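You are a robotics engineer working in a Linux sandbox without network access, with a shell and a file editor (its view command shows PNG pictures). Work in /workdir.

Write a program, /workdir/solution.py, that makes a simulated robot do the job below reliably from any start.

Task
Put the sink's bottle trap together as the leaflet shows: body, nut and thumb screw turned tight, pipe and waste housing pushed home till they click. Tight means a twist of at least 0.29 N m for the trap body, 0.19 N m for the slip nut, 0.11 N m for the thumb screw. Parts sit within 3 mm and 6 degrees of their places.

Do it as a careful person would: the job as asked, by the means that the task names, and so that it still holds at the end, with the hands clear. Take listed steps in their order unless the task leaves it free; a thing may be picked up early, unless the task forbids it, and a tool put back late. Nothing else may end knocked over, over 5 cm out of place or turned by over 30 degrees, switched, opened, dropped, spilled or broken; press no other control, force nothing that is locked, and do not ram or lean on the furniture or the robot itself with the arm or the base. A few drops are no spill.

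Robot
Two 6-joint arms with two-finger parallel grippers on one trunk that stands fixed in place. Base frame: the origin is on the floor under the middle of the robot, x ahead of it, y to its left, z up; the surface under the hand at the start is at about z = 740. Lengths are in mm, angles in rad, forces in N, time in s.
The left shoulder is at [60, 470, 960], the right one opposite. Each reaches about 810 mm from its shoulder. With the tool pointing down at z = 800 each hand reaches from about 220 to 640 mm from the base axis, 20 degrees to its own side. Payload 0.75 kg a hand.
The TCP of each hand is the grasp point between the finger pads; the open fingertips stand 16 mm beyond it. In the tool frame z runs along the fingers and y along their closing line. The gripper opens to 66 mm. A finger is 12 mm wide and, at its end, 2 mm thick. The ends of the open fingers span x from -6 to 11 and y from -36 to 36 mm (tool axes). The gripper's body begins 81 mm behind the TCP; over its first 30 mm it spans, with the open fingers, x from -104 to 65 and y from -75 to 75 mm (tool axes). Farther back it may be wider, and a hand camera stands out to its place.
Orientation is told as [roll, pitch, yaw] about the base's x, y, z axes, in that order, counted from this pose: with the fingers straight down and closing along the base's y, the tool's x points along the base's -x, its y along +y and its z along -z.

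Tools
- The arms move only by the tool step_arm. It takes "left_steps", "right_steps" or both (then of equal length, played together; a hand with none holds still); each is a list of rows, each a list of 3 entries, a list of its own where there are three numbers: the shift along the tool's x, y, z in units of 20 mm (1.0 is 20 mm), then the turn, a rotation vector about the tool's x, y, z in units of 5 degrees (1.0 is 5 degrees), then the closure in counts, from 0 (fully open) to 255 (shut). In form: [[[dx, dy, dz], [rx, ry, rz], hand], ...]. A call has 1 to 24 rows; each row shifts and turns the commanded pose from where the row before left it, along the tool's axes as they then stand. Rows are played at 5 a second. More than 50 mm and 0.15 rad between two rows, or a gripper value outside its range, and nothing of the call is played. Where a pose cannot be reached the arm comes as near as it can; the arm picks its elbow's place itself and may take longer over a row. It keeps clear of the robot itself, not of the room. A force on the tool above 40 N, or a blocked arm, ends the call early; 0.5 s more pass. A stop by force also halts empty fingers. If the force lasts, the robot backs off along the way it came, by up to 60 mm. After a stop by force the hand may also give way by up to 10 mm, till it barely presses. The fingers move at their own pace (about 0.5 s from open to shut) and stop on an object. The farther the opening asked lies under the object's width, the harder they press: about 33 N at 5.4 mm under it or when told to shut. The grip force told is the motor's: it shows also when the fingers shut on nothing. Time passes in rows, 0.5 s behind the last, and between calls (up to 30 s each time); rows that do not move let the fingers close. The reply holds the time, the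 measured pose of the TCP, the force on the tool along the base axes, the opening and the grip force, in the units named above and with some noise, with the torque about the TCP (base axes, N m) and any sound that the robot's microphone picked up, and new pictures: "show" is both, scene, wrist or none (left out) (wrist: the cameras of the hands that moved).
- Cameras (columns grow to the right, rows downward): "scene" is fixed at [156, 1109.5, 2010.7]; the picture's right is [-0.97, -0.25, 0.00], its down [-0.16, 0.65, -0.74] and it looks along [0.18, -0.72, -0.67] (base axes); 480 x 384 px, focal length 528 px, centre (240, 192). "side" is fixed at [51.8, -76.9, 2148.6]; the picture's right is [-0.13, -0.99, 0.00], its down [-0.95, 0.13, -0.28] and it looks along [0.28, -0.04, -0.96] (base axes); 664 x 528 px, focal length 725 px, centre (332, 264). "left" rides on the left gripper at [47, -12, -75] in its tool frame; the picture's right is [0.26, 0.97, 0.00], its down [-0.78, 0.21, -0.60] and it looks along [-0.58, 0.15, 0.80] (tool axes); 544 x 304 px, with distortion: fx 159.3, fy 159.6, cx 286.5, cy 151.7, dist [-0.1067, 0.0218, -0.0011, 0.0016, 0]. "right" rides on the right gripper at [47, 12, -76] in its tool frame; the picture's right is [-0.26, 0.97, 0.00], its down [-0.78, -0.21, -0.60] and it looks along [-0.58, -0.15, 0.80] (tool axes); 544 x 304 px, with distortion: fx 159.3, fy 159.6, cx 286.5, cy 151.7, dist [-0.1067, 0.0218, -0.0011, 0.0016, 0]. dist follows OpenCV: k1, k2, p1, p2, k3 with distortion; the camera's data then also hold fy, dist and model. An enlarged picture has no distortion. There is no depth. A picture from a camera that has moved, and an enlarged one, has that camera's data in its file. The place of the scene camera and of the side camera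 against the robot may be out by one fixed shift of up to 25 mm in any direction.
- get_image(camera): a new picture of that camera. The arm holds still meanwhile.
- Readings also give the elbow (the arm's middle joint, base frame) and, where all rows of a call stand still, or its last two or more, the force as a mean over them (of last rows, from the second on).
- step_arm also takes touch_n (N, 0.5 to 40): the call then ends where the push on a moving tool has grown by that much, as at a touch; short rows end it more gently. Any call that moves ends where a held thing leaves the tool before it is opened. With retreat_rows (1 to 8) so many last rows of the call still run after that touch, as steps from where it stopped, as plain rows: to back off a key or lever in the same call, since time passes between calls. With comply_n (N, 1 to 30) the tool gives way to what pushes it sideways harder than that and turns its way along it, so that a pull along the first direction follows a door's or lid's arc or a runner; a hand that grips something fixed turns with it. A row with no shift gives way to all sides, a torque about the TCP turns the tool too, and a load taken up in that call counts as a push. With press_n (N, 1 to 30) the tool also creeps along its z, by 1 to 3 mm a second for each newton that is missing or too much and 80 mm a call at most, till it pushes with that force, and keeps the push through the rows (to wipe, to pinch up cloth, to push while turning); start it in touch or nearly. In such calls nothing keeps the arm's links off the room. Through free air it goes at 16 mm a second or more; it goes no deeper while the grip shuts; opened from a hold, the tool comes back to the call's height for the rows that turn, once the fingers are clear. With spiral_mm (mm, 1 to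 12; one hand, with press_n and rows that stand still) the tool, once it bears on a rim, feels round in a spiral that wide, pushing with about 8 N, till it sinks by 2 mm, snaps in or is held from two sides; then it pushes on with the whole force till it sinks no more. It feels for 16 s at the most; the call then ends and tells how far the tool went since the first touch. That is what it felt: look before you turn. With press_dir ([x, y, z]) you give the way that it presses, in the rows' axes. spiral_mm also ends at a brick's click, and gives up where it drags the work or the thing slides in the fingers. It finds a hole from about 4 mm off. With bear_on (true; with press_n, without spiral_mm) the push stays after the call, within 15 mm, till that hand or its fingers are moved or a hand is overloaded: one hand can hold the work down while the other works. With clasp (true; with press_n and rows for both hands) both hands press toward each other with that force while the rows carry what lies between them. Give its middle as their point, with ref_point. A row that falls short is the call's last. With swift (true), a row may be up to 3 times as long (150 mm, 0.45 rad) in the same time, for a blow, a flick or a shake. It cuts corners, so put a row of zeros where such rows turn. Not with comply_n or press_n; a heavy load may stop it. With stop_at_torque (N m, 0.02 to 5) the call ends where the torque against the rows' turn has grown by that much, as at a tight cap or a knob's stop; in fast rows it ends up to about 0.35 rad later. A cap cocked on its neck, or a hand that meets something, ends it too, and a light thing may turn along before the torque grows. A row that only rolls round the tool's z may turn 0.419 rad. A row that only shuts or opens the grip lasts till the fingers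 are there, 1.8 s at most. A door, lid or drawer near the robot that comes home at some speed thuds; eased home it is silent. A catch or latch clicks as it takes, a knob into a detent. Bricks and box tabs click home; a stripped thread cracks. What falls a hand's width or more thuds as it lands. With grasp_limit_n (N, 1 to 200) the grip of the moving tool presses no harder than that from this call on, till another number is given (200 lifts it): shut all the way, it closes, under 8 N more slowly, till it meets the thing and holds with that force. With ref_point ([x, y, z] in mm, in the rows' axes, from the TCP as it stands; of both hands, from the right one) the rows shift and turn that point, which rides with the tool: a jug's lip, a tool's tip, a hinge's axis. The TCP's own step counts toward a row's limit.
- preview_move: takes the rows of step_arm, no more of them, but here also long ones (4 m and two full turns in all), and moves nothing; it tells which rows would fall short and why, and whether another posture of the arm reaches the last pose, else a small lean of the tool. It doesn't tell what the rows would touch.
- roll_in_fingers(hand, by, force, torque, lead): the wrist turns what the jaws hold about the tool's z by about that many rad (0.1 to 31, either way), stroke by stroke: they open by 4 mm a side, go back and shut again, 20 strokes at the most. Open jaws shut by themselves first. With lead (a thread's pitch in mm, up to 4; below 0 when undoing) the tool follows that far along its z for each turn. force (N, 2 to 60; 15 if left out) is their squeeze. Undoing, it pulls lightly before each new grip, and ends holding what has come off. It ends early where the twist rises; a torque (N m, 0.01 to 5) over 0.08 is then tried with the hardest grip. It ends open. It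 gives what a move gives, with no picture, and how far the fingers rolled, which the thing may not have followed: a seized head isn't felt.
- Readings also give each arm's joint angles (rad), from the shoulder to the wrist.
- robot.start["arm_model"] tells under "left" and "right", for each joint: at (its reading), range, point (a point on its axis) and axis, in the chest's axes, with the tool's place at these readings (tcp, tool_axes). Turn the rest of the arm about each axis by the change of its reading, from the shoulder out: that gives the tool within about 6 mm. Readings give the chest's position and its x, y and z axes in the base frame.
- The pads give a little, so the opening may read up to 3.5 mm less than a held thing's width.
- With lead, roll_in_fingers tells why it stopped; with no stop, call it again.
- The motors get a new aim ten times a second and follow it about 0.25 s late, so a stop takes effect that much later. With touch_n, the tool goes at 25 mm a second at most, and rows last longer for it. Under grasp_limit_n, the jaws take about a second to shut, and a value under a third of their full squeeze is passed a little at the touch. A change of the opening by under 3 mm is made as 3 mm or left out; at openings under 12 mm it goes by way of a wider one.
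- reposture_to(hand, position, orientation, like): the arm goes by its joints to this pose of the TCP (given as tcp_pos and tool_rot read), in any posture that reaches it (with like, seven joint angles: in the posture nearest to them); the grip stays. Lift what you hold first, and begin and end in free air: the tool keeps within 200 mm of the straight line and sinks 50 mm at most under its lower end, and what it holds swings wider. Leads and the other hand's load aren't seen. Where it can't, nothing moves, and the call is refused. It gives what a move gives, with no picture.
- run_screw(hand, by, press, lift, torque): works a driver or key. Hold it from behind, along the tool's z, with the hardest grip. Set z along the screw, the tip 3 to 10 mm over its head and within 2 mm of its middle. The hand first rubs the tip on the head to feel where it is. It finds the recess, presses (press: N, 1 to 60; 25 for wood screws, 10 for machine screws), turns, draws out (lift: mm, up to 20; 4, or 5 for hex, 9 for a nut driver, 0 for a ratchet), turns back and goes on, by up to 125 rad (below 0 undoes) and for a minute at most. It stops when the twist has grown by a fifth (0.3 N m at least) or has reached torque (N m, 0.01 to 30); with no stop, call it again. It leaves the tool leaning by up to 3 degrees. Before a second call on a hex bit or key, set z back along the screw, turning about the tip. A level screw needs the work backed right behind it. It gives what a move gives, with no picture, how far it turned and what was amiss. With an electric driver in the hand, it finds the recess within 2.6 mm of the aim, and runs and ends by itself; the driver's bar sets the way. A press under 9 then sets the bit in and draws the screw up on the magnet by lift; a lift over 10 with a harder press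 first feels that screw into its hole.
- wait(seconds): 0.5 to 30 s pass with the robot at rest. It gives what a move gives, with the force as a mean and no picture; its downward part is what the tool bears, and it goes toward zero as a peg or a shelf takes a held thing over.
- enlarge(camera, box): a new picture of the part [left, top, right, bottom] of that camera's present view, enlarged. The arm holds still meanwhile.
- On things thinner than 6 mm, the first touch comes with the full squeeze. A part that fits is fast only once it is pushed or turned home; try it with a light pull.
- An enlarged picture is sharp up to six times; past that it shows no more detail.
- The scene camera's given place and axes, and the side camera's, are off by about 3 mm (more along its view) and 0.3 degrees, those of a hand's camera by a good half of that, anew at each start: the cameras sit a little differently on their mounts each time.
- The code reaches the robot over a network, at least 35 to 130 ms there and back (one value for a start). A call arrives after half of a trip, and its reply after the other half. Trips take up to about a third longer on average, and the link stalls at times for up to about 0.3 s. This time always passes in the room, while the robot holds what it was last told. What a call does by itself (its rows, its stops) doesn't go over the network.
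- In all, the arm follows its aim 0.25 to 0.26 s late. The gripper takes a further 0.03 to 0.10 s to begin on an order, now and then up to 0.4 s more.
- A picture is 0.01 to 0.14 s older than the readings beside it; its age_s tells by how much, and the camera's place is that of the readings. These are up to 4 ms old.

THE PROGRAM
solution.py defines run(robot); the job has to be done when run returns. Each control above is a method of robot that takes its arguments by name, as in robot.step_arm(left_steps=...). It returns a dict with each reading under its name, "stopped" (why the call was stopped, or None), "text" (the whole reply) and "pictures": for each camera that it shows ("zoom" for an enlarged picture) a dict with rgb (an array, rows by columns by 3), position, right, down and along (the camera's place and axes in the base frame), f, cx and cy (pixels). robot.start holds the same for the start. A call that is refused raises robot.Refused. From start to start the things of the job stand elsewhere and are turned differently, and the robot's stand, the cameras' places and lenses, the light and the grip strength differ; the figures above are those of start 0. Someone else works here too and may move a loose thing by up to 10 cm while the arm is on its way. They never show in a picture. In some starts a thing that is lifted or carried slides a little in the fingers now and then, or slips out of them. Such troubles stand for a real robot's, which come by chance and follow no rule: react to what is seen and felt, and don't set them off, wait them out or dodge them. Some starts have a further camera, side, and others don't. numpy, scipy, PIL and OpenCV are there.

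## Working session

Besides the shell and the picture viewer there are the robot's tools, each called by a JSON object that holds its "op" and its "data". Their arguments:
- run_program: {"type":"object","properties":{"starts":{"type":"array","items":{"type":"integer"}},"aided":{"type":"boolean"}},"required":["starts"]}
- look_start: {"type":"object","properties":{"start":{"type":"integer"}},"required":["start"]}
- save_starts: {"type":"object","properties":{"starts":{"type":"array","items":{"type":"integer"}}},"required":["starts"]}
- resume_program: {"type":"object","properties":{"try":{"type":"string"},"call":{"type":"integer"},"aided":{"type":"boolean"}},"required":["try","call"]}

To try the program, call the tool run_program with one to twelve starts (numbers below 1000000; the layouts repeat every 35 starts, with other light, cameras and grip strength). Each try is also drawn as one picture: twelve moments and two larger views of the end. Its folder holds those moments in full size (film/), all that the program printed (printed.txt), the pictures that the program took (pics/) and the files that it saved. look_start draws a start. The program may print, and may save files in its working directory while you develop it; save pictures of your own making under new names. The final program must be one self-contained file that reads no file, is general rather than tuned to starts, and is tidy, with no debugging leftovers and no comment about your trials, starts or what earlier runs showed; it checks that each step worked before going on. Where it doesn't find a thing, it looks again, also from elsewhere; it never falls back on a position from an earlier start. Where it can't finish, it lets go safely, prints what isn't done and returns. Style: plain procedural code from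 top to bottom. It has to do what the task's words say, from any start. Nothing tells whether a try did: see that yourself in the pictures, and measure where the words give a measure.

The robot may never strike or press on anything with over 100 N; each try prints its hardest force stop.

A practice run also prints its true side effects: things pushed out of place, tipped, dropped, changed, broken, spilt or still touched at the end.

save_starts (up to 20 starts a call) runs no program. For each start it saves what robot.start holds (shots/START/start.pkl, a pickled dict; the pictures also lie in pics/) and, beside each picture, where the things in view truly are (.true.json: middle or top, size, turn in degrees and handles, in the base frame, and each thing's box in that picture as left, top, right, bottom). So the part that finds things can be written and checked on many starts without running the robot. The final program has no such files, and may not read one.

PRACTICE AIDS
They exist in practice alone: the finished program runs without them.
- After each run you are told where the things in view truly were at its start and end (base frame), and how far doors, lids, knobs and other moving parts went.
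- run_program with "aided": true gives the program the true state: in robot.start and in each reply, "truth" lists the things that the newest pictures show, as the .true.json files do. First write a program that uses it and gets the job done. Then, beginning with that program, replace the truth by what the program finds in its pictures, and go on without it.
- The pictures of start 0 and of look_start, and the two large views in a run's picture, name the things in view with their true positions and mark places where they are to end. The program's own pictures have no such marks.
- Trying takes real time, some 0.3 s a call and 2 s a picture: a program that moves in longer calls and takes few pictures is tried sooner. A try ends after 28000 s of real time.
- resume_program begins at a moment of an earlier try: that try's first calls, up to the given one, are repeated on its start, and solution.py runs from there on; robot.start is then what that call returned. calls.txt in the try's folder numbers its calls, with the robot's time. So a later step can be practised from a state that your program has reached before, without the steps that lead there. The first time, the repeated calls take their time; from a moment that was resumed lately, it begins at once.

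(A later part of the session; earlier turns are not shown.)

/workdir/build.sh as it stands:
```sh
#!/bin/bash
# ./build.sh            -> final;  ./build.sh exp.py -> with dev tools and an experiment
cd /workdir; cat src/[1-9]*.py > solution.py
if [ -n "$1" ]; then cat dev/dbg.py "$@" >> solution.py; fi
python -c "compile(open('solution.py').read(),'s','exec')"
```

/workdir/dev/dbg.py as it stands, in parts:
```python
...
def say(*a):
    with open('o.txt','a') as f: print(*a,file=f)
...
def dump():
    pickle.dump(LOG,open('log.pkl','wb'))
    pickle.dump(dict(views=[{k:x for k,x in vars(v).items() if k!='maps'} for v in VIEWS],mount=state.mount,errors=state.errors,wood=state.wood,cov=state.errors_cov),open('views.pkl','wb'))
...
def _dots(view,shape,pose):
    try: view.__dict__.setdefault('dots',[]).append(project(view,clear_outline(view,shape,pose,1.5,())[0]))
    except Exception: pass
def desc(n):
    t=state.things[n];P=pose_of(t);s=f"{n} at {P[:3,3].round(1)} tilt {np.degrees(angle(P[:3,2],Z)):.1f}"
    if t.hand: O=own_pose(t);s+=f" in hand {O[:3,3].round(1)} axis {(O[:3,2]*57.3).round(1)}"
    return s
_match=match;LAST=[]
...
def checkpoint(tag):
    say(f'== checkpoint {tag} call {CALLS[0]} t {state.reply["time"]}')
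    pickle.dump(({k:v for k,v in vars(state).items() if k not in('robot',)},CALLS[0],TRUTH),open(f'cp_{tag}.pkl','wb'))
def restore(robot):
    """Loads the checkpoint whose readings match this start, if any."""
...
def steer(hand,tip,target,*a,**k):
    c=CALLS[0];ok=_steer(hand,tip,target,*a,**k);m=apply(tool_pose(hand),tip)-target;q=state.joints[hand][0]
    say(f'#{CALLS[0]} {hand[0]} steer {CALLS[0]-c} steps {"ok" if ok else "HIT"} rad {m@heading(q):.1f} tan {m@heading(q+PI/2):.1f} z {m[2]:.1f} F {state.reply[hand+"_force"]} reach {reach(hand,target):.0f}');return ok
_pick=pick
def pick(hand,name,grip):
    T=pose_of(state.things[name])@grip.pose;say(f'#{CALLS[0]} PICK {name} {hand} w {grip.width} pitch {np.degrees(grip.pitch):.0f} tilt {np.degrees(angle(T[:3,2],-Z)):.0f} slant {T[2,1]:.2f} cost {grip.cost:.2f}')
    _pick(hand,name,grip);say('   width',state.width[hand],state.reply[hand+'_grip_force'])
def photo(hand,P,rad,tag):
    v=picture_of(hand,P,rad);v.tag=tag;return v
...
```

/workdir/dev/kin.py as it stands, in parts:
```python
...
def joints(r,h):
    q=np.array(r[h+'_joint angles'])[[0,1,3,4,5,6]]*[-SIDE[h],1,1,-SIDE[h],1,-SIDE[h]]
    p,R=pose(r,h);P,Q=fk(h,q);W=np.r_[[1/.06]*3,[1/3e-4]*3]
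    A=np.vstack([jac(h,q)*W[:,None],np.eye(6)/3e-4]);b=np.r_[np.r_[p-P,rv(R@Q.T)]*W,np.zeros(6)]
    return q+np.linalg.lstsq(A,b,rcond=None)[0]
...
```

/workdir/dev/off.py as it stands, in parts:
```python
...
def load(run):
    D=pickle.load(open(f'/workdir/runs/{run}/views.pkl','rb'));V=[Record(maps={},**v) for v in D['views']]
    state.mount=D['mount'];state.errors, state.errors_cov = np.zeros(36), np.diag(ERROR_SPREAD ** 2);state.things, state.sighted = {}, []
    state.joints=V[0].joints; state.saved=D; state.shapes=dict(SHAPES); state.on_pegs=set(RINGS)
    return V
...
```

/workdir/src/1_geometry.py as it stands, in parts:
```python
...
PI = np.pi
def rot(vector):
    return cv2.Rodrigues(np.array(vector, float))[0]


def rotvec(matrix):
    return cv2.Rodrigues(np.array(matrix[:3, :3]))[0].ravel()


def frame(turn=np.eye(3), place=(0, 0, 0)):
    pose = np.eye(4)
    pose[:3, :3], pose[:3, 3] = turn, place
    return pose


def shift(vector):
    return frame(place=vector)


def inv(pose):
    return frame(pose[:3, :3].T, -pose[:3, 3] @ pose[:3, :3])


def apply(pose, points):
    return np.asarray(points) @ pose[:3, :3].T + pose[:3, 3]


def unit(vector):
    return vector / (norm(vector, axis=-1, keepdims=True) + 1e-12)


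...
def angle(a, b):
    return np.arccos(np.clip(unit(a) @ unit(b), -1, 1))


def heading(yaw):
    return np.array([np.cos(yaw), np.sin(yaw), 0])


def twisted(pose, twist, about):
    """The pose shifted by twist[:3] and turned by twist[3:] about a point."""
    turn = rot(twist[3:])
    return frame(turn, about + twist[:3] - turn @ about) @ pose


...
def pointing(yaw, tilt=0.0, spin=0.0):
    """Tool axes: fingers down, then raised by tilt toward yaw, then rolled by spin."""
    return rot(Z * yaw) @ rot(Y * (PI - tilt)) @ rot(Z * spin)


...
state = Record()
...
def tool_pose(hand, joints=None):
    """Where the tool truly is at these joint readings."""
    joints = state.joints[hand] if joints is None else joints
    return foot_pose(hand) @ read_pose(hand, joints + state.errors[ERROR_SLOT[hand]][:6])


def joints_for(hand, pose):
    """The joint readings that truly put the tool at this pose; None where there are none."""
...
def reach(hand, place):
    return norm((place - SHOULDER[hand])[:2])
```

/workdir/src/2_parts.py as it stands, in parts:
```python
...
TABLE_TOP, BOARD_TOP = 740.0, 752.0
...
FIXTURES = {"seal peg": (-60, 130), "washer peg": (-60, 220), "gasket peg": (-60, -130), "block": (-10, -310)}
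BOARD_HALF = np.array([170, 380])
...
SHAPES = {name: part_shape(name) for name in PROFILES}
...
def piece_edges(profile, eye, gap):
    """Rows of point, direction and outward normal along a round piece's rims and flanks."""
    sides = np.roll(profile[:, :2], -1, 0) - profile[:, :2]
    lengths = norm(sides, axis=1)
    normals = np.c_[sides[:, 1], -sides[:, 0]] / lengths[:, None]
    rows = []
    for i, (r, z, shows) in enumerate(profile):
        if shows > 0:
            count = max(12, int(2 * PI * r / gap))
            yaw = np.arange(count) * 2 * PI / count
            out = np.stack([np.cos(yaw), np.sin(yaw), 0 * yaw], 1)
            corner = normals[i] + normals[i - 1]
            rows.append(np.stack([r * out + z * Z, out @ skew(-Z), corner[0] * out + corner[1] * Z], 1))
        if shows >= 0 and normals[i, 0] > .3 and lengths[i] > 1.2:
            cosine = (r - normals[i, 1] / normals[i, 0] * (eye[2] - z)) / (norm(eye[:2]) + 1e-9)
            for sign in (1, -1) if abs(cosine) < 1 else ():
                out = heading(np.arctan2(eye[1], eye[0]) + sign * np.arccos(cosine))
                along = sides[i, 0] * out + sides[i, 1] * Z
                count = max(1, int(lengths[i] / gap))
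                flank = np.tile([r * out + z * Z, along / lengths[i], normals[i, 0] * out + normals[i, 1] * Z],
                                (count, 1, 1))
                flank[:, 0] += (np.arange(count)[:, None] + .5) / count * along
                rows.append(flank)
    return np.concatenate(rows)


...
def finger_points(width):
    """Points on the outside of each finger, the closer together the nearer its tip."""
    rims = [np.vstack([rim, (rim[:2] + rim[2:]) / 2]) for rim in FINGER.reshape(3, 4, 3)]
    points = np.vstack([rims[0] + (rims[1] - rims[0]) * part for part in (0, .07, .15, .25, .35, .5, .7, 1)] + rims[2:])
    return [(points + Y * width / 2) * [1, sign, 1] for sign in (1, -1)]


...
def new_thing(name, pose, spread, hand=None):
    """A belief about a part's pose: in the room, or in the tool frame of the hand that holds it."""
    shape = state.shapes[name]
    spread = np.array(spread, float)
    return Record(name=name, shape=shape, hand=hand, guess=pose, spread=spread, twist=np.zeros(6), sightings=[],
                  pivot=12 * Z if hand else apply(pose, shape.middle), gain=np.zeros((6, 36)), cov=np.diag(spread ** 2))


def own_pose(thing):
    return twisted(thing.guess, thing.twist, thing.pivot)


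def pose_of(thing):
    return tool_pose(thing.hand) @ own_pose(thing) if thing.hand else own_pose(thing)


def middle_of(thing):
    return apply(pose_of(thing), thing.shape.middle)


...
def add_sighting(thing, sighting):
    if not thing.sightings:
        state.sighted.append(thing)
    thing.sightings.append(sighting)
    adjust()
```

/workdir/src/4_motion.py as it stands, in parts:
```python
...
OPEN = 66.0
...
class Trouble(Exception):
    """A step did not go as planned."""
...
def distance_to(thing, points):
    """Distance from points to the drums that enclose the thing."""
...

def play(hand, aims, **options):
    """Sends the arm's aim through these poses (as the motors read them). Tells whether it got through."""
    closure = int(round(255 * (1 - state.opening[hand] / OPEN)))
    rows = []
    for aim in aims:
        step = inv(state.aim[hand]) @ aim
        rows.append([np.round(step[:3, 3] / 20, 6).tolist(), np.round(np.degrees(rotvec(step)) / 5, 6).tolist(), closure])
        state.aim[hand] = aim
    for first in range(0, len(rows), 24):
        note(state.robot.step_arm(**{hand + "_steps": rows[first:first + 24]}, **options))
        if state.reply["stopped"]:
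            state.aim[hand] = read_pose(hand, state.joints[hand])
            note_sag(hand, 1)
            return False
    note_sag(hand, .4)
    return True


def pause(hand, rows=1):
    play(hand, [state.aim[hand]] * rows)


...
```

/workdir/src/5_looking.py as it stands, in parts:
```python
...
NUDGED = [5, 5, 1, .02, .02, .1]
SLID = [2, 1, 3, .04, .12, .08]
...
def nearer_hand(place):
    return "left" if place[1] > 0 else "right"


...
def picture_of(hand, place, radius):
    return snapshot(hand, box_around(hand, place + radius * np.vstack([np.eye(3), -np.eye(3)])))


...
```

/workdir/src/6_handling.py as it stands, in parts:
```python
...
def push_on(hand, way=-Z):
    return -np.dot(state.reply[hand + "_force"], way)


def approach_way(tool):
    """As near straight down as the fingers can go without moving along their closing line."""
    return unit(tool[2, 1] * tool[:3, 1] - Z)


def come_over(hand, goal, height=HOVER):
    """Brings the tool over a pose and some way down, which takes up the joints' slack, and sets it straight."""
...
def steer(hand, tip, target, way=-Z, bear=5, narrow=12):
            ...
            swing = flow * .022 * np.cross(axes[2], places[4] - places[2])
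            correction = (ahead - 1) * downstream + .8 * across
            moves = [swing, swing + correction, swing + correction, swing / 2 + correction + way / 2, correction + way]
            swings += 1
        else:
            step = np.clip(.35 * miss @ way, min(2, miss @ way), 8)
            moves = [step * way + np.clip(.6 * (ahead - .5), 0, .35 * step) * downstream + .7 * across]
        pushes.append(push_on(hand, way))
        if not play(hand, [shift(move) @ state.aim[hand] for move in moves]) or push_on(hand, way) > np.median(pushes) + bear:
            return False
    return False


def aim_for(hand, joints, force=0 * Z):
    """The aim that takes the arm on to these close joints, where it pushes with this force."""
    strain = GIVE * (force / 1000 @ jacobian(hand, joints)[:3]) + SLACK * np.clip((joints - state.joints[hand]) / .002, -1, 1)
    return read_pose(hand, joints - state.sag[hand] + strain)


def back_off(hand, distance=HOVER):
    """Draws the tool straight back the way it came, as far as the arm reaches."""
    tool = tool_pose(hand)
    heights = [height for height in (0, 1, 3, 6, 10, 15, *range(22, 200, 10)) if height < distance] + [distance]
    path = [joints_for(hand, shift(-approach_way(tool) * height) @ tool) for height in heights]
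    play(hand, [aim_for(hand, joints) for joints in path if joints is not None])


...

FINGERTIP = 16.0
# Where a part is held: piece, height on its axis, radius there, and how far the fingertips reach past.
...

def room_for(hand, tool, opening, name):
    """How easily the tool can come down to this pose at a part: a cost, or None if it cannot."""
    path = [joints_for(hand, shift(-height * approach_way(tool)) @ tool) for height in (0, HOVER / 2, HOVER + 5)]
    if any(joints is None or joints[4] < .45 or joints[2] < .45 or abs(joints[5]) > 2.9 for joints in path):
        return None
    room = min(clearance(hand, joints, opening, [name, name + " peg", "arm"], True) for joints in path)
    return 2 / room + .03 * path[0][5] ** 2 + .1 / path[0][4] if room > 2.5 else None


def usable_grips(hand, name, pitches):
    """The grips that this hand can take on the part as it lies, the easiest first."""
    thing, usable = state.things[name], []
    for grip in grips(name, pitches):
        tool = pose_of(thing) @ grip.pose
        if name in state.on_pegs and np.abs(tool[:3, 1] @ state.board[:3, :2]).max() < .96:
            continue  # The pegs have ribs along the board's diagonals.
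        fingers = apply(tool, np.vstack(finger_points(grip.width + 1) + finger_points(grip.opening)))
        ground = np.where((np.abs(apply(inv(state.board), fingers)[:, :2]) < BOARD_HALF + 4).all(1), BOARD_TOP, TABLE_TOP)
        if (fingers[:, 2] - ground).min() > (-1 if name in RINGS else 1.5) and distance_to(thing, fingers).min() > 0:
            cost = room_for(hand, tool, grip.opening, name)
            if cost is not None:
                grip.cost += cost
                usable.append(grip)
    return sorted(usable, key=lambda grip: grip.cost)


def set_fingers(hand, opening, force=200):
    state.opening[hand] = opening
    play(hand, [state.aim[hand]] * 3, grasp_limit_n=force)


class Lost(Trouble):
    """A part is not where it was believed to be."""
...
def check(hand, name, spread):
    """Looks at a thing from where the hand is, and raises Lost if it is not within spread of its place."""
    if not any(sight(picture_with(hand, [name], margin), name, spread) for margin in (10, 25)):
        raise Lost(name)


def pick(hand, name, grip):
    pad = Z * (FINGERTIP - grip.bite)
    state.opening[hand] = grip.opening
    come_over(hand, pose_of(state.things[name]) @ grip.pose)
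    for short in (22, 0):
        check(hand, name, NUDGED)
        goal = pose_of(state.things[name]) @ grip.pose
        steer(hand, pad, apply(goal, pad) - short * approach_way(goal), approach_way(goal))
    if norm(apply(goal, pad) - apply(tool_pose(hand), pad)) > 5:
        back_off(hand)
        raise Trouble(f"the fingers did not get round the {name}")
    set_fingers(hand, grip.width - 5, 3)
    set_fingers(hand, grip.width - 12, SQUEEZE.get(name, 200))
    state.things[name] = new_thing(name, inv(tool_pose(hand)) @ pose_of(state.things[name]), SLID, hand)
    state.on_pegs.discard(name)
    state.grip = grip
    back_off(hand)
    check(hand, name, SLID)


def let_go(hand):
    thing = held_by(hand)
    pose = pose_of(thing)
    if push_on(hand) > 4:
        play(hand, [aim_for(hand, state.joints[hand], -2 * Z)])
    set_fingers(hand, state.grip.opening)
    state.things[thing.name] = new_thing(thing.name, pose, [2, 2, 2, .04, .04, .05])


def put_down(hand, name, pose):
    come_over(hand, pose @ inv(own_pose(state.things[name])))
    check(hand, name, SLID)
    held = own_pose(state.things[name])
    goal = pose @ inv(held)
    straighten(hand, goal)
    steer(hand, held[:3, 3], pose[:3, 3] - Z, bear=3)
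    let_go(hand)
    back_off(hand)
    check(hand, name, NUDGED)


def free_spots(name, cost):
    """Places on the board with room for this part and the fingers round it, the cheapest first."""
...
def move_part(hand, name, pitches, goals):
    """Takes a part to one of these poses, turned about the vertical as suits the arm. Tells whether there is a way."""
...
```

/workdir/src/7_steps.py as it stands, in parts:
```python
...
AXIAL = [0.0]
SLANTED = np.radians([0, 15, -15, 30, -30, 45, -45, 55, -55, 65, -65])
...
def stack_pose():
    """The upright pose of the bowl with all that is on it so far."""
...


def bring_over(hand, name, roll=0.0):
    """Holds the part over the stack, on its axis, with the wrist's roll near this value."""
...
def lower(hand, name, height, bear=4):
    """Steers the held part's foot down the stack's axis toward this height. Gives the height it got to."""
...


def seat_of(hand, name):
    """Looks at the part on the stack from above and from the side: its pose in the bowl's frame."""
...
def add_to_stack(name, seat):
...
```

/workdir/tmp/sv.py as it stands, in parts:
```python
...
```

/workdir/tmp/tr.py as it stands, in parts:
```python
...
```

View /workdir/tmp/m1.png

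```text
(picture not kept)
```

```bash
cd /workdir
python tmp/tr.py | cut -c1-200 | head -24
```

```text
trap board {(760.0, 340.0, 28.0)}
  0:456,-146,754 y-90 t0 | 1:405,-17,754 y-90 t0 | 2:461,-62,754 y-90 t0 | 3:450,-71,754 y-89 t0 | 4:442,-101,754 y-91 t0 | 5:452,-62,754 y-89 t0 | 6:399,-31,754 y-92 t0 | 7:452,-16,754 y-91 t0 | 8:44
trap bowl {(58.0, 58.0, 43.0)}
  0:441,-137,773 y-108 t0 | 1:395,-11,773 y-101 t0 | 2:432,-35,773 y178 t0 | 3:387,-116,773 y67 t0 | 4:388,-85,773 y127 t0 | 5:432,-97,773 y31 t0 | 6:345,-65,773 y137 t0 | 7:405,-5,773 y68 t0 | 8:434,
bowl seal {(57.0, 57.0, 3.0)}
  0:396,-16,763 y-90 t0 | 1:346,114,763 y-90 t0 | 2:401,68,763 y-90 t0 | 3:388,59,763 y-89 t0 | 4:383,30,763 y-91 t0 | 5:390,67,763 y-89 t0 | 6:343,101,763 y-92 t0 | 7:395,115,763 y-91 t0 | 8:385,164,
pipe washer {(41.0, 41.0, 6.0)}
  0:396,74,765 y-90 t0 | 1:346,204,765 y-90 t0 | 2:402,158,765 y-90 t0 | 3:387,149,765 y-89 t0 | 4:384,120,765 y-91 t0 | 5:388,157,765 y-89 t0 | 6:346,191,765 y-92 t0 | 7:396,205,765 y-91 t0 | 8:385,2
waste gasket {(57.0, 57.0, 4.0)}
  0:397,-276,764 y-90 t0 | 1:345,-146,764 y-90 t0 | 2:400,-192,764 y-90 t0 | 3:391,-201,764 y-89 t0 | 4:381,-230,764 y-91 t0 | 5:394,-193,764 y-89 t0 | 6:335,-159,764 y-92 t0 | 7:390,-145,764 y-91 t0 
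waste strainer {(58.0, 58.0, 12.0)}
  0:350,-445,758 y-138 t0 | 1:298,-262,758 y-43 t0 | 2:406,-438,758 y-145 t0 | 3:430,-298,758 y47 t0 | 4:391,-487,755 y168 t39 | 5:498,-315,758 y6 t0 | 6:292,-256,758 y79 t0 | 7:388,-425,746 y-2 t0 | 
trap body {(80.0, 57.0, 78.0)}
  0:540,-26,777 y26 t91 | 1:476,81,777 y-164 t91 | 2:520,-118,777 y-107 t91 | 3:570,139,777 y88 t91 | 4:522,-4,777 y-162 t91 | 5:544,114,777 y-104 t91 | 6:538,194,777 y78 t91 | 7:568,114,777 y-161 t91
slip nut {(55.0, 55.0, 19.0)}
  0:563,165,761 y123 t0 | 1:525,258,761 y-66 t0 | 2:588,216,761 y115 t0 | 3:393,226,761 y133 t0 | 4:421,197,761 y7 t0 | 5:428,293,761 y155 t0 | 6:424,336,761 y-145 t0 | 7:550,334,761 y143 t0 | 8:392,3
inlet pipe {(38.0, 38.0, 85.0)}
  0:547,-156,770 y149 t87 | 1:490,-58,770 y-14 t87 | 2:609,-261,769 y-84 t86 | 3:560,-54,770 y28 t87 | 4:527,-155,770 y135 t87 | 5:607,-169,768 y100 t90 | 6:457,-31,770 y-123 t87 | 7:572,-74,770 y126 
waste housing {(57.0, 57.0, 39.0)}
  0:552,-381,771 y104 t0 | 1:522,-251,771 y-111 t0 | 2:352,-348,771 y-160 t0 | 3:336,-372,771 y-4 t0 | 4:545,-349,771 y-13 t0 | 5:345,-380,771 y-132 t0 | 6:441,-375,771 y-98 t0 | 7:537,-267,771 y-96 t
thumb screw {(24.0, 24.0, 37.0)}
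  0:532,-473,764 y-20 t90 | 1:475,-366,764 y-90 t90 | 2:491,-402,764 y10 t90 | 3:574,-357,764 y-168 t90 | 4:460,-445,764 y166 t90 | 5:318,-284,764 y37 t90 | 6:346,-346,764 y177 t90 | 7:515,-341,764 y-
{'waste strainer', 'trap body', 'trap board', 'trap leaflet', 'bowl seal', 'waste gasket', 'trap bowl', 'inlet pipe', 'slip nut', 'thumb screw', 'waste housing', 'pipe washer'}
0 [349.5, 43.6, 971.2] [408.1, -387.8, 1085.6] [-0.1, -0.0, 960.0] [('scene', [156.0, 1110.0, 2011.0], 527.5), ('side', [52.0, -77.0, 2149.0], 725.3)] 159.3
```

```bash
cd /workdir; cat > tmp/tr2.py <<'E'
import json,glob,numpy as np
N={'trap board':'board','trap bowl':'bowl','bowl seal':'seal','trap body':'body','pipe washer':'washer','slip nut':'nut','inlet pipe':'pipe','waste housing':'housing','waste gasket':'gasket','waste strainer':'strainer','thumb screw':'screw'}
def truth(s):
    T={}
    for f in glob.glob(f'/workdir/shots/{s}/pics/*.true.json')+glob.glob(f'/workdir/shots/{s}/*.true.json'):
        d=json.load(open(f));d=d if isinstance(d,list) else next(v for v in d.values() if isinstance(v,list))
        for t in d:
            if t['name'] in N: T[N[t['name']]]=t
    return T
if __name__=='__main__':
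  print('  board     ',*[f'{n[:7]:7}' for n in list(N.values())[1:]],'block (reach left/right, cm)')
  for s in range(20):
    T=truth(s);b=np.array(T['board']['centre'][:2]);R=lambda p:'%2d/%2d  '%(np.hypot(p[0]-60,p[1]-470)/10,np.hypot(p[0]-60,p[1]+470)/10)
    print(f'{s:2} {b[0]:.0f},{b[1]:4.0f} ',*[R(T[n]['centre']) if n in T else '   ?   ' for n in list(N.values())[1:]],R(b+[-10,-310]))
E
python tmp/tr2.py
```

```text
  board      bowl    seal    body    washer  nut     pipe    housing gasket  straine screw   block (reach left/right, cm)
 0 456,-146  71/50   59/56   69/65   51/63   58/81   79/57   98/49   81/38   95/29   105/47   100/38  
 1 405, -17  58/56   45/65   56/69   39/73   51/86   68/59   85/51   67/43   76/31   93/42   86/36  
 2 461, -62  62/57   52/63   74/57   46/71   58/86   91/58   86/31   74/43   97/34   97/43   92/40  
 3 450, -71  67/48   52/62   60/79   45/70   41/77   72/65   88/29   74/42   85/40   97/52   93/39  
 4 442,-101  64/50   54/59   66/65   47/67   45/75   78/56   95/49   77/40   101/33   99/40   95/37  
 5 452, -62  67/52   52/63   60/75   45/70   40/84   84/62   89/29   74/43   89/46   79/31   92/39  
 6 399, -31  60/49   46/63   55/81   39/72   38/88   63/59   92/39   68/41   76/31   86/31   87/35  
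 7 452, -16  58/57   48/67   62/77   42/75   50/94   74/64   87/51   69/46   95/33   92/47   88/40  
 8 444,  34  61/58   44/71   59/79   39/79   35/87   76/64   79/33   65/49   87/49   72/37   83/42  
 9 445,  14  53/63   46/69   57/84   40/77   43/84   76/64   80/47   66/47   72/35   89/47   85/41  
10 498,  80  53/67   45/77   59/93   41/85   47/90   68/84   84/61   64/56   70/41   75/44   82/49  
11 443, -99  66/50   54/59   61/74   47/67   45/80   91/57   96/52   77/40   104/45   93/34   95/37  
12 499,-160  74/48   62/57   75/72   55/64   49/79   85/60   101/49   85/42   93/35   108/47   103/42  
13 443, -85  66/50   53/60   70/70   46/68   43/82   88/59   82/27   75/41   93/52   98/48   94/38  
14 451,  28  54/66   45/70   57/78   39/78   48/89   67/65   79/52   66/49   90/49   76/34   84/42  
15 503, -10  64/65   51/69   66/82   45/77   42/86   76/73   79/35   72/50   95/54   92/63   90/45  
16 467,  17  58/63   47/70   66/68   41/78   43/89   66/81   88/62   68/49   89/51   91/40   86/43  
17 389,-118  65/50   53/55   55/71   45/63   44/80   79/49   94/39   76/34   87/25   98/29   95/32  
18 507,-135  71/58   61/60   74/73   54/67   48/75   79/62   92/42   82/43   90/32   108/45   101/43  
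19 447,  50  58/70   43/72   57/83   38/81   30/79   71/69   86/54   63/50   73/39   84/47   82/43  
```

```bash
cd /workdir; python - <<'E'
p='src/4_motion.py';s=open(p).read()
s=s.replace('''    for aim in aims:
        step = inv(state.aim[hand]) @ aim
        rows.append([np.round(step[:3, 3] / 20, 6).tolist(), np.round(np.degrees(rotvec(step)) / 5, 6).tolist(), closure])
        state.aim[hand] = aim
''','''    for aim in aims:
        start = state.aim[hand]
        twist = np.r_[aim[:3, 3] - start[:3, 3], rotvec(aim @ inv(start))]
        count = int(max(norm(twist[:3]) / 49, norm(twist[3:]) / .147)) + 1
        for k in range(count):
            pose = twisted(start, twist * (k + 1) / count, start[:3, 3])
            step, state.aim[hand] = inv(state.aim[hand]) @ pose, pose
            rows.append([np.round(step[:3, 3] / 20, 6).tolist(), np.round(np.degrees(rotvec(step)) / 5, 6).tolist(), closure])
''')
open(p,'w').write(s)

p='src/6_handling.py';s=open(p).read()
s=s.replace("push_on(hand, way) > np.median(pushes) + bear","push_on(hand, way) > np.clip(np.median(pushes), 2, 5) + bear")
a=s.index('FINGERTIP = 16.0');b=s.index('def room_for(')
s=s[:a]+'''FINGERTIPS = np.array([1, -.7, 16.3])
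# Where a part is held: piece, height on its axis, width there, how far the fingertips reach past that,
# and for a grip on a ring's wall that wall's radius.
HOLDS = {"bowl": [(0, 38.5, 48.6, 4, 0), (0, 28.5, 58, 8, 0)],
         "seal": [(0, 0, 3.5, 0, 26.75), (0, 0, 3.5, 0, -26.75), (0, 1.5, 57, 6, 0)],
         "body": [(0, 71, 46.2, 7, 0), (0, 8, 57, 9, 0), (1, 44, 32.2, 7, 0)],
         "washer": [(0, 4, 41, 1, 0)],
         "nut": [(0, 10, 55, 8, 0)],
         "pipe": [(0, 78.5, 32, 6, 0), (0, 45, 32, 9, 0), (0, 20, 32, 9, 0)],
         "housing": [(0, 31.5, 57, 9, 0)],
         "gasket": [(0, 0, 6.5, 0, 25.25), (0, 0, 6.5, 0, -25.25), (0, 2, 57, 6, 0)],
         "strainer": [(0, 10.3, 58, 4, 0)],
         "screw": [(0, 31, 24, 7, 0)]}
RUBBER = ("seal", "gasket")


def grips(name, pitches):
    """Ways to hold a part, the fingers pitched by these angles from its axis."""
    thing, found = state.things[name], []
    pose = pose_of(thing)
    for rank, (piece, height, width, bite, wall) in enumerate(state.holds[name]):
        place = thing.shape.pieces[piece][1] @ shift(Z * height)
        up, pad = (pose @ place)[2], FINGERTIPS - bite * Z
        for spin, pitch in itertools.product(np.arctan2(up[1], up[0]) + np.arange(24) * PI / 12, pitches):
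            grip = place @ frame(pointing(spin, pitch)) @ shift(wall * Y - pad)
            tool = pose @ grip
            tilt, slant = angle(tool[:3, 2], -Z), abs(tool[2, 1])
            if tilt < 1.1 and slant < .51:
                found.append(Record(pose=grip, pad=pad, width=width, opening=min(OPEN, width + (12 if wall else 18)),
                                    wall=wall, squashes=name in RUBBER and not wall,
                                    cost=.3 * rank + tilt ** 2 + 2 * slant + .4 * pitch ** 2))
    return found


'''+s[b:]
a=s.index('def usable_grips(');b=s.index('def set_fingers(')
s=s[:a]+'''def usable_grips(hand, name, pitches):
    """The grips that this hand can take on the part as it lies, the easiest first."""
    thing, usable = state.things[name], []
    for grip in grips(name, pitches):
        tool = pose_of(thing) @ grip.pose
        # A peg fills its ring, and has ribs along the board's diagonals.
        if name in state.on_pegs and (grip.wall or np.abs(tool[:3, 1] @ state.board[:3, :2]).max() < .96):
            continue
        fingers = apply(tool, np.vstack(finger_points(grip.width + 2) + finger_points(grip.opening)))
        ground = np.where((np.abs(apply(inv(state.board), fingers)[:, :2]) < BOARD_HALF + 4).all(1), BOARD_TOP, TABLE_TOP)
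        if (fingers[:, 2] - ground).min() > (-2 if grip.wall else 1.5) and (grip.wall or distance_to(thing, fingers).min() > 0):
            cost = room_for(hand, tool, grip.opening, name)
            if cost is not None:
                grip.cost += cost
                usable.append(grip)
    return sorted(usable, key=lambda grip: grip.cost)


'''+s[b:]
a=s.index('def pick(');b=s.index('def let_go(')
s=s[:a]+'''def grasp(hand, name, grip):
    """Brings the fingers round a part, with two looks on the way, and shuts them gently."""
    state.opening[hand] = grip.opening
    come_over(hand, pose_of(state.things[name]) @ grip.pose)
    for short in (22, -2 if grip.wall else 0):
        check(hand, name, NUDGED)
        goal = pose_of(state.things[name]) @ grip.pose
        steer(hand, grip.pad, apply(goal, grip.pad) - short * approach_way(goal), approach_way(goal), 2.5 if short < 0 else 5)
    if norm(apply(goal, grip.pad) - apply(tool_pose(hand), grip.pad)) > 5:
        back_off(hand)
        raise Trouble(f"the fingers did not get round the {name}")
    if not grip.wall:
        set_fingers(hand, grip.width - 7, 3)
    state.grip = grip


def pick(hand, name, grip):
    grasp(hand, name, grip)
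    state.things[name] = new_thing(name, inv(tool_pose(hand)) @ pose_of(state.things[name]), SLID, hand)
    state.on_pegs.discard(name)
    if grip.squashes:
        # Rubber gives way once it is lifted: the fingers stay wider than the peg till they are above it.
        tool = tool_pose(hand)
        aims = [aim_for(hand, joints_for(hand, shift(Z * height) @ tool)) for height in (0, 16, 28, 36, 36, 36)]
        play(hand, aims, [state.opening[hand]] * 2 + [0] * 4, grasp_limit_n=200)
        set_fingers(hand, 0)
        if state.width[hand] < 8:
            raise Lost(name)
    else:
        set_fingers(hand, max(grip.width - 12, 0))
        back_off(hand)
        check(hand, name, SLID)


'''+s[b:]
s=s.replace('''    check(hand, name, SLID)
    held = own_pose''','''    if not state.grip.squashes:
        check(hand, name, SLID)
    held = own_pose''')
s=s.replace('''    steer(hand, held[:3, 3], pose[:3, 3] - Z, bear=3)
''','''    steer(hand, held[:3, 3], pose[:3, 3] + Z * (6 if state.grip.squashes else -1), bear=3)
''')
s=s.replace('''    let_go(hand)
    back_off(hand)
    check(hand, name, NUDGED)''','''    let_go(hand)
    back_off(hand)
    state.things[name] = new_thing(name, pose, [3, 3, 1, .03, .03, .1])
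    check(hand, name, NUDGED)''')
open(p,'w').write(s)

p='src/4_motion.py';s=open(p).read()
s=s.replace('''def play(hand, aims, **options):''','''def play(hand, aims, openings=None, **options):''')
s=s.replace('''    closure = int(round(255 * (1 - state.opening[hand] / OPEN)))
    rows = []
    for aim in aims:
        start = state.aim[hand]
''','''    rows = []
    for aim, opening in zip(aims, openings or [state.opening[hand]] * len(aims)):
        start, state.opening[hand], closure = state.aim[hand], opening, int(round(255 * (1 - opening / OPEN)))
''')
open(p,'w').write(s)
p='src/2_parts.py';s=open(p).read()
s=s.replace("return [(points + Y * width / 2) * [1, sign, 1] for sign in (1, -1)]","return [(points + Y * width / 2) * [1, sign, 1] - .7 * Y for sign in (1, -1)]")
open(p,'w').write(s)
p='dev/dbg.py';s=open(p).read()
s=s.replace(" pitch {np.degrees(grip.pitch):.0f}"," wall {grip.wall}")
open(p,'w').write(s)
E
cat > dev/e2.py <<'E'
def run(robot):
    try:
        restore(robot);hand='right';name='seal';state.holds=dict(HOLDS);P=middle_of(state.things[name])
        spots=free_spots(name,lambda p:3*max(0,reach(hand,p)-500)+.2*norm(p-P))
        say(move_part(hand,name,AXIAL,[shift(p) for p in spots]))
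        pause(hand);checkpoint('sealoff')
        pick(hand,name,usable_grips(hand,name,AXIAL)[0])
        bring_over(hand,name)
        say('height',lower(hand,name,41,2.5));photo(hand,middle_of(state.things[name]),45,'low')
        let_go(hand);back_off(hand);state.things[name]=new_thing(name,stack_pose()@shift(Z*30),[1,1,5,.1,.1,.1]);seat=seat_of(hand,name);say(S(seat));add_to_stack(name,seat)
        pause(hand);checkpoint('seal')
        name='body';hand=nearer_hand(middle_of(state.things[name]));P=middle_of(state.things[name])
        spots=free_spots(name,lambda p:3*max(0,reach(hand,p)-500)+.2*norm(p-P))
        say(spots[0],move_part(hand,name,SLANTED,[shift(p) for p in spots]))
        pause(hand);checkpoint('bodyup')
    except Exception: say(traceback.format_exc());print('EXC')
    finally: dump()
E
./build.sh dev/e2.py
cat > o.sh <<'E'
#!/bin/bash
# o.sh [regex cols scale raw] : newest run's log (+ montage)
cd /workdir; R=$(ls -d runs/* | tail -1); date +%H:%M; echo $R; grep -v -e restored -e '^    *[~^]' $R/o.txt | cut -c1-${W:-160}
if [ -n "$1" ]; then python tmp/sv.py $R "$@"; fi
E
chmod +x o.sh
```

```text
(no output)
```

{"op": "resume_program", "data": {"try": "017_start0", "call": 137}}

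```text
start 0: the program ran to its end; ended at 270 s after 22 calls; force stops 0; side effects: none; picture: runs/033_start0/film.png
truly, at the start (base frame, mm): trap bowl middle [441.0, -137.0, 773.0], turned -108.0 degrees; bowl seal middle [396.0, -16.0, 763.0], turned -90.0 degrees; pipe washer middle [396.0, 74.0, 765.0], turned -90.0 degrees; waste gasket middle [397.0, -276.0, 764.0], turned -90.0 degrees; waste strainer middle [350.0, -445.0, 758.0], turned -138.0 degrees; trap body middle [540.0, -26.0, 777.0], turned 26.0 degrees; slip nut middle [563.0, 165.0, 761.0], turned 123.0 degrees; inlet pipe middle [547.0, -156.0, 770.0], turned 149.0 degrees; waste housing middle [552.0, -381.0, 771.0], turned 104.0 degrees; thumb screw middle [532.0, -473.0, 764.0], turned -20.0 degrees; trap board middle [456.0, -146.0, 754.0], turned -90.0 degrees
truly, at the end (base frame, mm): trap bowl middle [325.0, 2.0, 773.0], turned -128.0 degrees; bowl seal middle [396.0, -12.0, 761.0], turned -89.0 degrees; pipe washer middle [396.0, 73.0, 765.0], turned -90.0 degrees; waste gasket middle [397.0, -277.0, 764.0], turned -90.0 degrees; waste strainer middle [350.0, -445.0, 758.0], turned -138.0 degrees; trap body middle [541.0, -25.0, 777.0], turned 26.0 degrees; slip nut middle [563.0, 165.0, 761.0], turned 123.0 degrees; inlet pipe middle [547.0, -156.0, 770.0], turned 149.0 degrees; waste housing middle [552.0, -381.0, 771.0], turned 104.0 degrees; thumb screw middle [533.0, -473.0, 764.0], turned -20.0 degrees; trap board middle [456.0, -146.0, 754.0], turned -90.0 degrees; trap leaflet middle [819.0, 33.0, 873.0], turned -102.0 degrees
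EXC
```

```bash
/workdir/o.sh . 5 .5
```

```text
09:01
runs/033_start0
#137 PICK seal right w 57 wall 0 tilt 0 slant 0.00 cost 0.79
#142 r sight ok s0.81 h1.00 x0 s0.81 h1.00 x0 seal at [394.4 -17.7 761.6] tilt 0.1
#148 r steer 6 steps ok rad -0.4 tan -0.1 z -1.8 F [2.2, 2.7, 1.9] reach 562
#149 r sight ok s0.80 h1.00 x0 s0.80 h1.00 x0 seal at [394.4 -17.7 761.7] tilt 0.1
#156 r steer 7 steps ok rad -1.0 tan 0.0 z -0.7 F [-1.7, -2.6, 2.9] reach 562
   !! 158 step_arm stopped in row 6 (right hand): the held thing left the tool; the commanded pose is now the measured one ['stopped in row 6 (right hand): the 
Traceback (most recent call last):
  File "solution.py", line 1543, in run
    say(move_part(hand,name,AXIAL,[shift(p) for p in spots]))
  File "solution.py", line 1377, in move_part
    pick(hand, name, grip)
  File "solution.py", line 1526, in pick
    _pick(hand,name,grip);say('   width',state.width[hand],state.reply[hand+'_grip_force'])
  File "solution.py", line 1325, in pick
    raise Lost(name)
<run_path>.Lost: the seal is not where it was
```

View /workdir/tmp/m1.png

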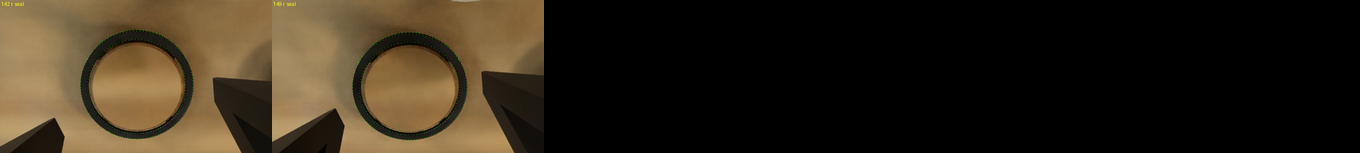

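```bash
cd /workdir; cat > dev/e3.py <<'E'
def refind(hand,name,P):
    v=picture_of(hand,P,62);v.tag='refind';best=None;peg=middle_of(state.things[name+' peg'])
    for t in [0*Z]+[.3*heading(k*PI/4) for k in range(8)]:
        th=new_thing(name,frame(rot(np.cross(Z,t)),np.r_[peg[:2],760]+t*25),[7,7,2,.1,.1,.1]);s=_match(v,th,[state.things[name+' peg']])
        if best is None or s.support>best[0].support: best=(s,th)
    s,th=best;state.things[name]=th;add_sighting(th,s);_dots(v,th.shape,s.pose);say('refind s%.2f'%s.support,desc(name),'off',norm((middle_of(th)-peg)[:2]).round(1))
def cycle(hand,name,ask,force,off,half):
    W=lambda:(state.width[hand],state.reply[hand+'_grip_force'])
    state.on_pegs.add(name);grip=usable_grips(hand,name,AXIAL)[0];grasp(hand,name,grip);home=state.things[name+' peg'];home=pose_of(home)@shift(Z*10)
    T=tool_pose(hand);inw=-heading(state.joints[hand][0]);state.opening[hand]=ask
    ok=play(hand,[aim_for(hand,joints_for(hand,shift(Z*h+inw*a)@T)) for h,a in ((0,0),(6,0),(10,off/2),(10,off))],grasp_limit_n=force)
    m=(tool_pose(hand)-T)[:3,3];say('==',name,ask,force,off,half,'lift',ok,W(),np.r_[m@inw,m[2]].round(1))
    set_fingers(hand,66);back_off(hand,45);refind(hand,name,home[:3,3]+inw*off/2);state.on_pegs.discard(name)
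    wall=HOLDS[name][0][4];state.opening[hand]=HOLDS[name][0][2]+10
    def G():
        P=pose_of(state.things[name]);up=unit(P[2,:3]*[1,1,0]);p=apply(P,up*wall);y=unit(P[:3,:3]@up*[1,1,0]);y*=np.sign(y@T[:3,1])
        return frame(rot(np.cross(Z,P[:3,2])*half)@np.c_[np.cross(y,-Z),y,-Z],p)@shift(-FINGERTIPS)
    if norm((middle_of(state.things[name])-home[:3,3])[:2])<3: return
    come_over(hand,G());check(hand,name,NUDGED);steer(hand,FINGERTIPS,apply(G(),FINGERTIPS+2*Z),G()[:3,2],bear=2.5)
    set_fingers(hand,0,200)
    state.things[name] = new_thing(name, inv(tool_pose(hand)) @ pose_of(state.things[name]), [2,2,3,.2,.2,.1], hand);say('wall',W(),desc(name))
    back_off(hand,40);check(hand,name,[2,2,3,.2,.2,.1])
    held=own_pose(state.things[name]);P=pose_of(state.things[name]);place=frame(rot(np.cross(P[:3,2],Z))@P[:3,:3],home[:3,3])
    come_over(hand,place@inv(held));steer(hand,held[:3,3],home[:3,3]+2*Z,bear=2.5);set_fingers(hand,16);back_off(hand)
    state.things[name]=new_thing(name,home,[2,2,1,.05,.05,.1]);check(hand,name,NUDGED)
def run(robot):
    restore(robot);state.holds=dict(HOLDS)
    for n in FIXTURES: state.things[n].shape=SHAPES[n]
    for name in ('gasket','seal'):
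      try:
        for a in ((45,9,14,0),(45,9,14,1),(45,200,14,0)): cycle('right',name,*a)
      except Exception: say(traceback.format_exc());print('EXC');state.things.pop(name);set_fingers('right',66)
    dump()
E
./build.sh dev/e3.py
```

```text
(no output)
```

{"op": "resume_program", "data": {"try": "017_start0", "call": 137}}

```text
start 0: the program ran to its end; ended at 532 s after 254 calls; force stops 0; side effects: none; picture: runs/034_start0/film.png
truly, at the start (base frame, mm): trap bowl middle [441.0, -137.0, 773.0], turned -108.0 degrees; bowl seal middle [396.0, -16.0, 763.0], turned -90.0 degrees; pipe washer middle [396.0, 74.0, 765.0], turned -90.0 degrees; waste gasket middle [397.0, -276.0, 764.0], turned -90.0 degrees; waste strainer middle [350.0, -445.0, 758.0], turned -138.0 degrees; trap body middle [540.0, -26.0, 777.0], turned 26.0 degrees; slip nut middle [563.0, 165.0, 761.0], turned 123.0 degrees; inlet pipe middle [547.0, -156.0, 770.0], turned 149.0 degrees; waste housing middle [552.0, -381.0, 771.0], turned 104.0 degrees; thumb screw middle [532.0, -473.0, 764.0], turned -20.0 degrees; trap board middle [456.0, -146.0, 754.0], turned -90.0 degrees
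truly, at the end (base frame, mm): trap bowl middle [320.0, -1.0, 773.0], turned -128.0 degrees; bowl seal middle [395.0, -21.0, 763.0], turned -98.0 degrees; pipe washer middle [391.0, 71.0, 765.0], turned -89.0 degrees; waste gasket middle [395.0, -280.0, 764.0], turned -108.0 degrees; waste strainer middle [349.0, -448.0, 758.0], turned -138.0 degrees; trap body middle [537.0, -27.0, 777.0], turned 26.0 degrees; slip nut middle [558.0, 163.0, 761.0], turned 124.0 degrees; inlet pipe middle [545.0, -159.0, 770.0], turned 150.0 degrees; waste housing middle [550.0, -383.0, 771.0], turned 104.0 degrees; thumb screw middle [532.0, -473.0, 764.0], turned -19.0 degrees; trap board middle [453.0, -149.0, 754.0], turned -89.0 degrees; trap leaflet middle [819.0, 33.0, 873.0], turned -102.0 degrees
EXC
```

```bash
/workdir/o.sh . 6 .42 | grep -v 'h1.00 x. s'
```

```text
09:10
runs/034_start0
#148 r steer 7 steps ok rad -0.7 tan 0.3 z 0.1 F [1.4, 0.2, 3.6] reach 385
#156 r steer 7 steps ok rad 0.3 tan 0.2 z 0.4 F [1.2, 1.1, 3.2] reach 385
   !! 158 step_arm stopped in row 4 (right hand): the held thing left the tool; the commanded pose is now the measured one ['stopped in row 4 (right hand): the 
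== gasket 45 9 14 0 lift False (44.5, 0.1) [12.1 10.5]
refind s0.83 gasket at [ 386.2 -287.7  760.2] tilt 17.7 off 12.6
#165 r sight ok s0.79 h0.88 x3 s0.80 h0.88 x0 gasket at [ 386.1 -287.6  760.2] tilt 17.4
#174 r steer 9 steps ok rad -1.0 tan 0.6 z 0.2 F [0.0, 0.8, 2.8] reach 396
wall (6.0, 33.2) gasket at [ 386.1 -287.6  760.2] tilt 17.4 in hand [  0.  -23.3  21.4] axis [ -0.3 -17.3 -54.6]
#177 r sight ok s0.79 h0.57 x3 s0.79 h0.57 x3 gasket at [ 381.6 -288.4  798.4] tilt 10.9 in hand [  3.7 -25.5  21.4] axis [  2.4 -10.9 -56.2]
#190 r steer 10 steps ok rad -0.5 tan -0.4 z 0.1 F [1.3, 0.6, 2.7] reach 385
#193 r sight ok s0.82 h0.93 x0 s0.82 h0.93 x0 gasket at [ 394.2 -279.   762. ] tilt 1.1
#204 r steer 7 steps ok rad -0.3 tan -0.8 z 0.2 F [1.6, 0.2, 3.4] reach 385
#212 r steer 7 steps ok rad -0.3 tan 0.4 z -0.3 F [1.8, 0.6, 3.2] reach 385
   !! 214 step_arm stopped in row 4 (right hand): the held thing left the tool; the commanded pose is now the measured one ['stopped in row 4 (right hand): the 
== gasket 45 9 14 1 lift False (46.5, 0.1) [11.5 12. ]
refind s0.83 gasket at [ 392.7 -277.9  761.2] tilt 1.2 off 1.1
#228 r steer 7 steps ok rad 0.2 tan 0.5 z -0.2 F [0.8, 0.8, 2.5] reach 384
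#236 r steer 7 steps ok rad 0.1 tan -0.0 z 0.1 F [0.8, 1.3, 2.6] reach 384
   !! 238 step_arm stopped in row 4 (right hand): the held thing left the tool; the commanded pose is now the measured one ['stopped in row 4 (right hand): the 
== gasket 45 200 14 0 lift False (44.0, 0.9) [12.3 11.7]
refind s0.81 gasket at [ 385.7 -284.8  760.2] tilt 17.2 off 10.9
#245 r sight ok s0.80 h0.88 x1 s0.80 h0.88 x0 gasket at [ 385.3 -284.7  760.8] tilt 17.3
#255 r steer 10 steps ok rad 0.6 tan -0.1 z 0.2 F [1.4, 0.4, 2.1] reach 398
wall (5.8, 33.1) gasket at [ 385.3 -284.7  760.8] tilt 17.3 in hand [  0.8 -25.3  21.3] axis [ -0.8 -16.8 -54.8]
#258 r sight ok s0.79 h0.57 x3 s0.79 h0.57 x3 gasket at [ 381.8 -284.9  798.8] tilt 9.7 in hand [  3.6 -25.4  22.1] axis [  0.8  -9.8 -56.4]
#272 r steer 11 steps ok rad 0.0 tan -0.3 z -0.1 F [-0.4, 0.1, 2.1] reach 385
#275 r sight ok s0.83 h0.95 x1 s0.83 h0.95 x1 gasket at [ 394.7 -278.7  762.1] tilt 1.6
#285 r steer 6 steps ok rad -0.5 tan 0.1 z -0.4 F [-2.0, -3.1, 2.7] reach 563
#293 r steer 7 steps ok rad -2.8 tan 0.1 z -3.0 F [-6.3, -9.6, 1.9] reach 563
   !! 295 step_arm stopped in row 4 (right hand): the held thing left the tool; the commanded pose is now the measured one ['stopped in row 4 (right hand): the 
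== seal 45 9 14 0 lift False (46.2, 0.1) [13.1  8.3]
refind s0.84 seal at [396.4 -20.9 760.5] tilt 18.4 off 3.8
#303 r sight ok s0.84 h0.82 x1 s0.84 h0.82 x0 seal at [396.1 -20.8 760.7] tilt 18.7
#313 r steer 10 steps ok rad -0.2 tan 0.4 z -0.5 F [-0.2, 3.2, 2.8] reach 565
wall (3.5, 32.8) seal at [396.1 -20.8 760.7] tilt 18.7 in hand [  1.2 -22.2  22. ] axis [ -0.1 -18.3 -54.3]
#316 r sight ok s0.81 h0.57 x4 s0.81 h0.57 x4 seal at [396.4 -26.1 799.9] tilt 11.1 in hand [  3.6 -26.6  20.4] axis [  2.4 -10.8 -56.2]
#329 r steer 9 steps ok rad -1.1 tan -0.1 z 0.5 F [-5.7, -11.6, 4.6] reach 562
#332 r sight ok s0.81 h0.82 x1 s0.81 h0.82 x0 seal at [393.3 -18.4 761.7] tilt 0.4
#343 r steer 7 steps ok rad -0.5 tan -0.9 z -0.0 F [0.4, -0.6, 2.8] reach 561
#351 r steer 7 steps ok rad 0.7 tan -0.5 z 0.6 F [2.1, 3.0, 3.4] reach 561
   !! 353 step_arm stopped in row 4 (right hand): the held thing left the tool; the commanded pose is now the measured one ['stopped in row 4 (right hand): the 
== seal 45 9 14 1 lift False (44.5, 0.0) [13.8  9.5]
refind s0.85 seal at [389.6 -20.7 759.9] tilt 18.2 off 5.7
#359 r sight ok s0.83 h0.87 x1 s0.83 h0.87 x1 seal at [389.5 -20.8 760.4] tilt 18.4
#370 r steer 11 steps ok rad -0.4 tan 0.1 z -0.4 F [-7.2, -9.4, 2.6] reach 583
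wall (3.2, 33.2) seal at [389.5 -20.8 760.4] tilt 18.4 in hand [  3.5 -29.3  13.8] axis [ -1.5  -0.5 -57.3]
#373 r sight ok s0.80 h0.58 x1 s0.80 h0.58 x1 seal at [379.2 -34.7 787.9] tilt 12.6 in hand [  4.2 -27.3  12.6] axis [ -1.    3.8 -57.2]
#386 r steer 10 steps ok rad 0.4 tan -0.3 z -0.1 F [1.7, 0.6, 3.0] reach 562
#389 r sight FAIL s0.84 h0.89 x39 s0.43 h0.89 x9 seal at [394.3 -18.3 762. ] tilt 0.0
#390 r sight FAIL s0.58 h0.90 x12 s0.52 h0.86 x7 seal at [394.3 -18.3 762. ] tilt 0.0
Traceback (most recent call last):
  File "solution.py", line 1569, in run
    for a in ((45,9,14,0),(45,9,14,1),(45,200,14,0)): cycle('right',name,*a)
  File "solution.py", line 1563, in cycle
    state.things[name]=new_thing(name,home,[2,2,1,.05,.05,.1]);check(hand,name,NUDGED)
  File "solution.py", line 1295, in check
    raise Lost(name)
<run_path>.Lost: the seal is not where it was
```

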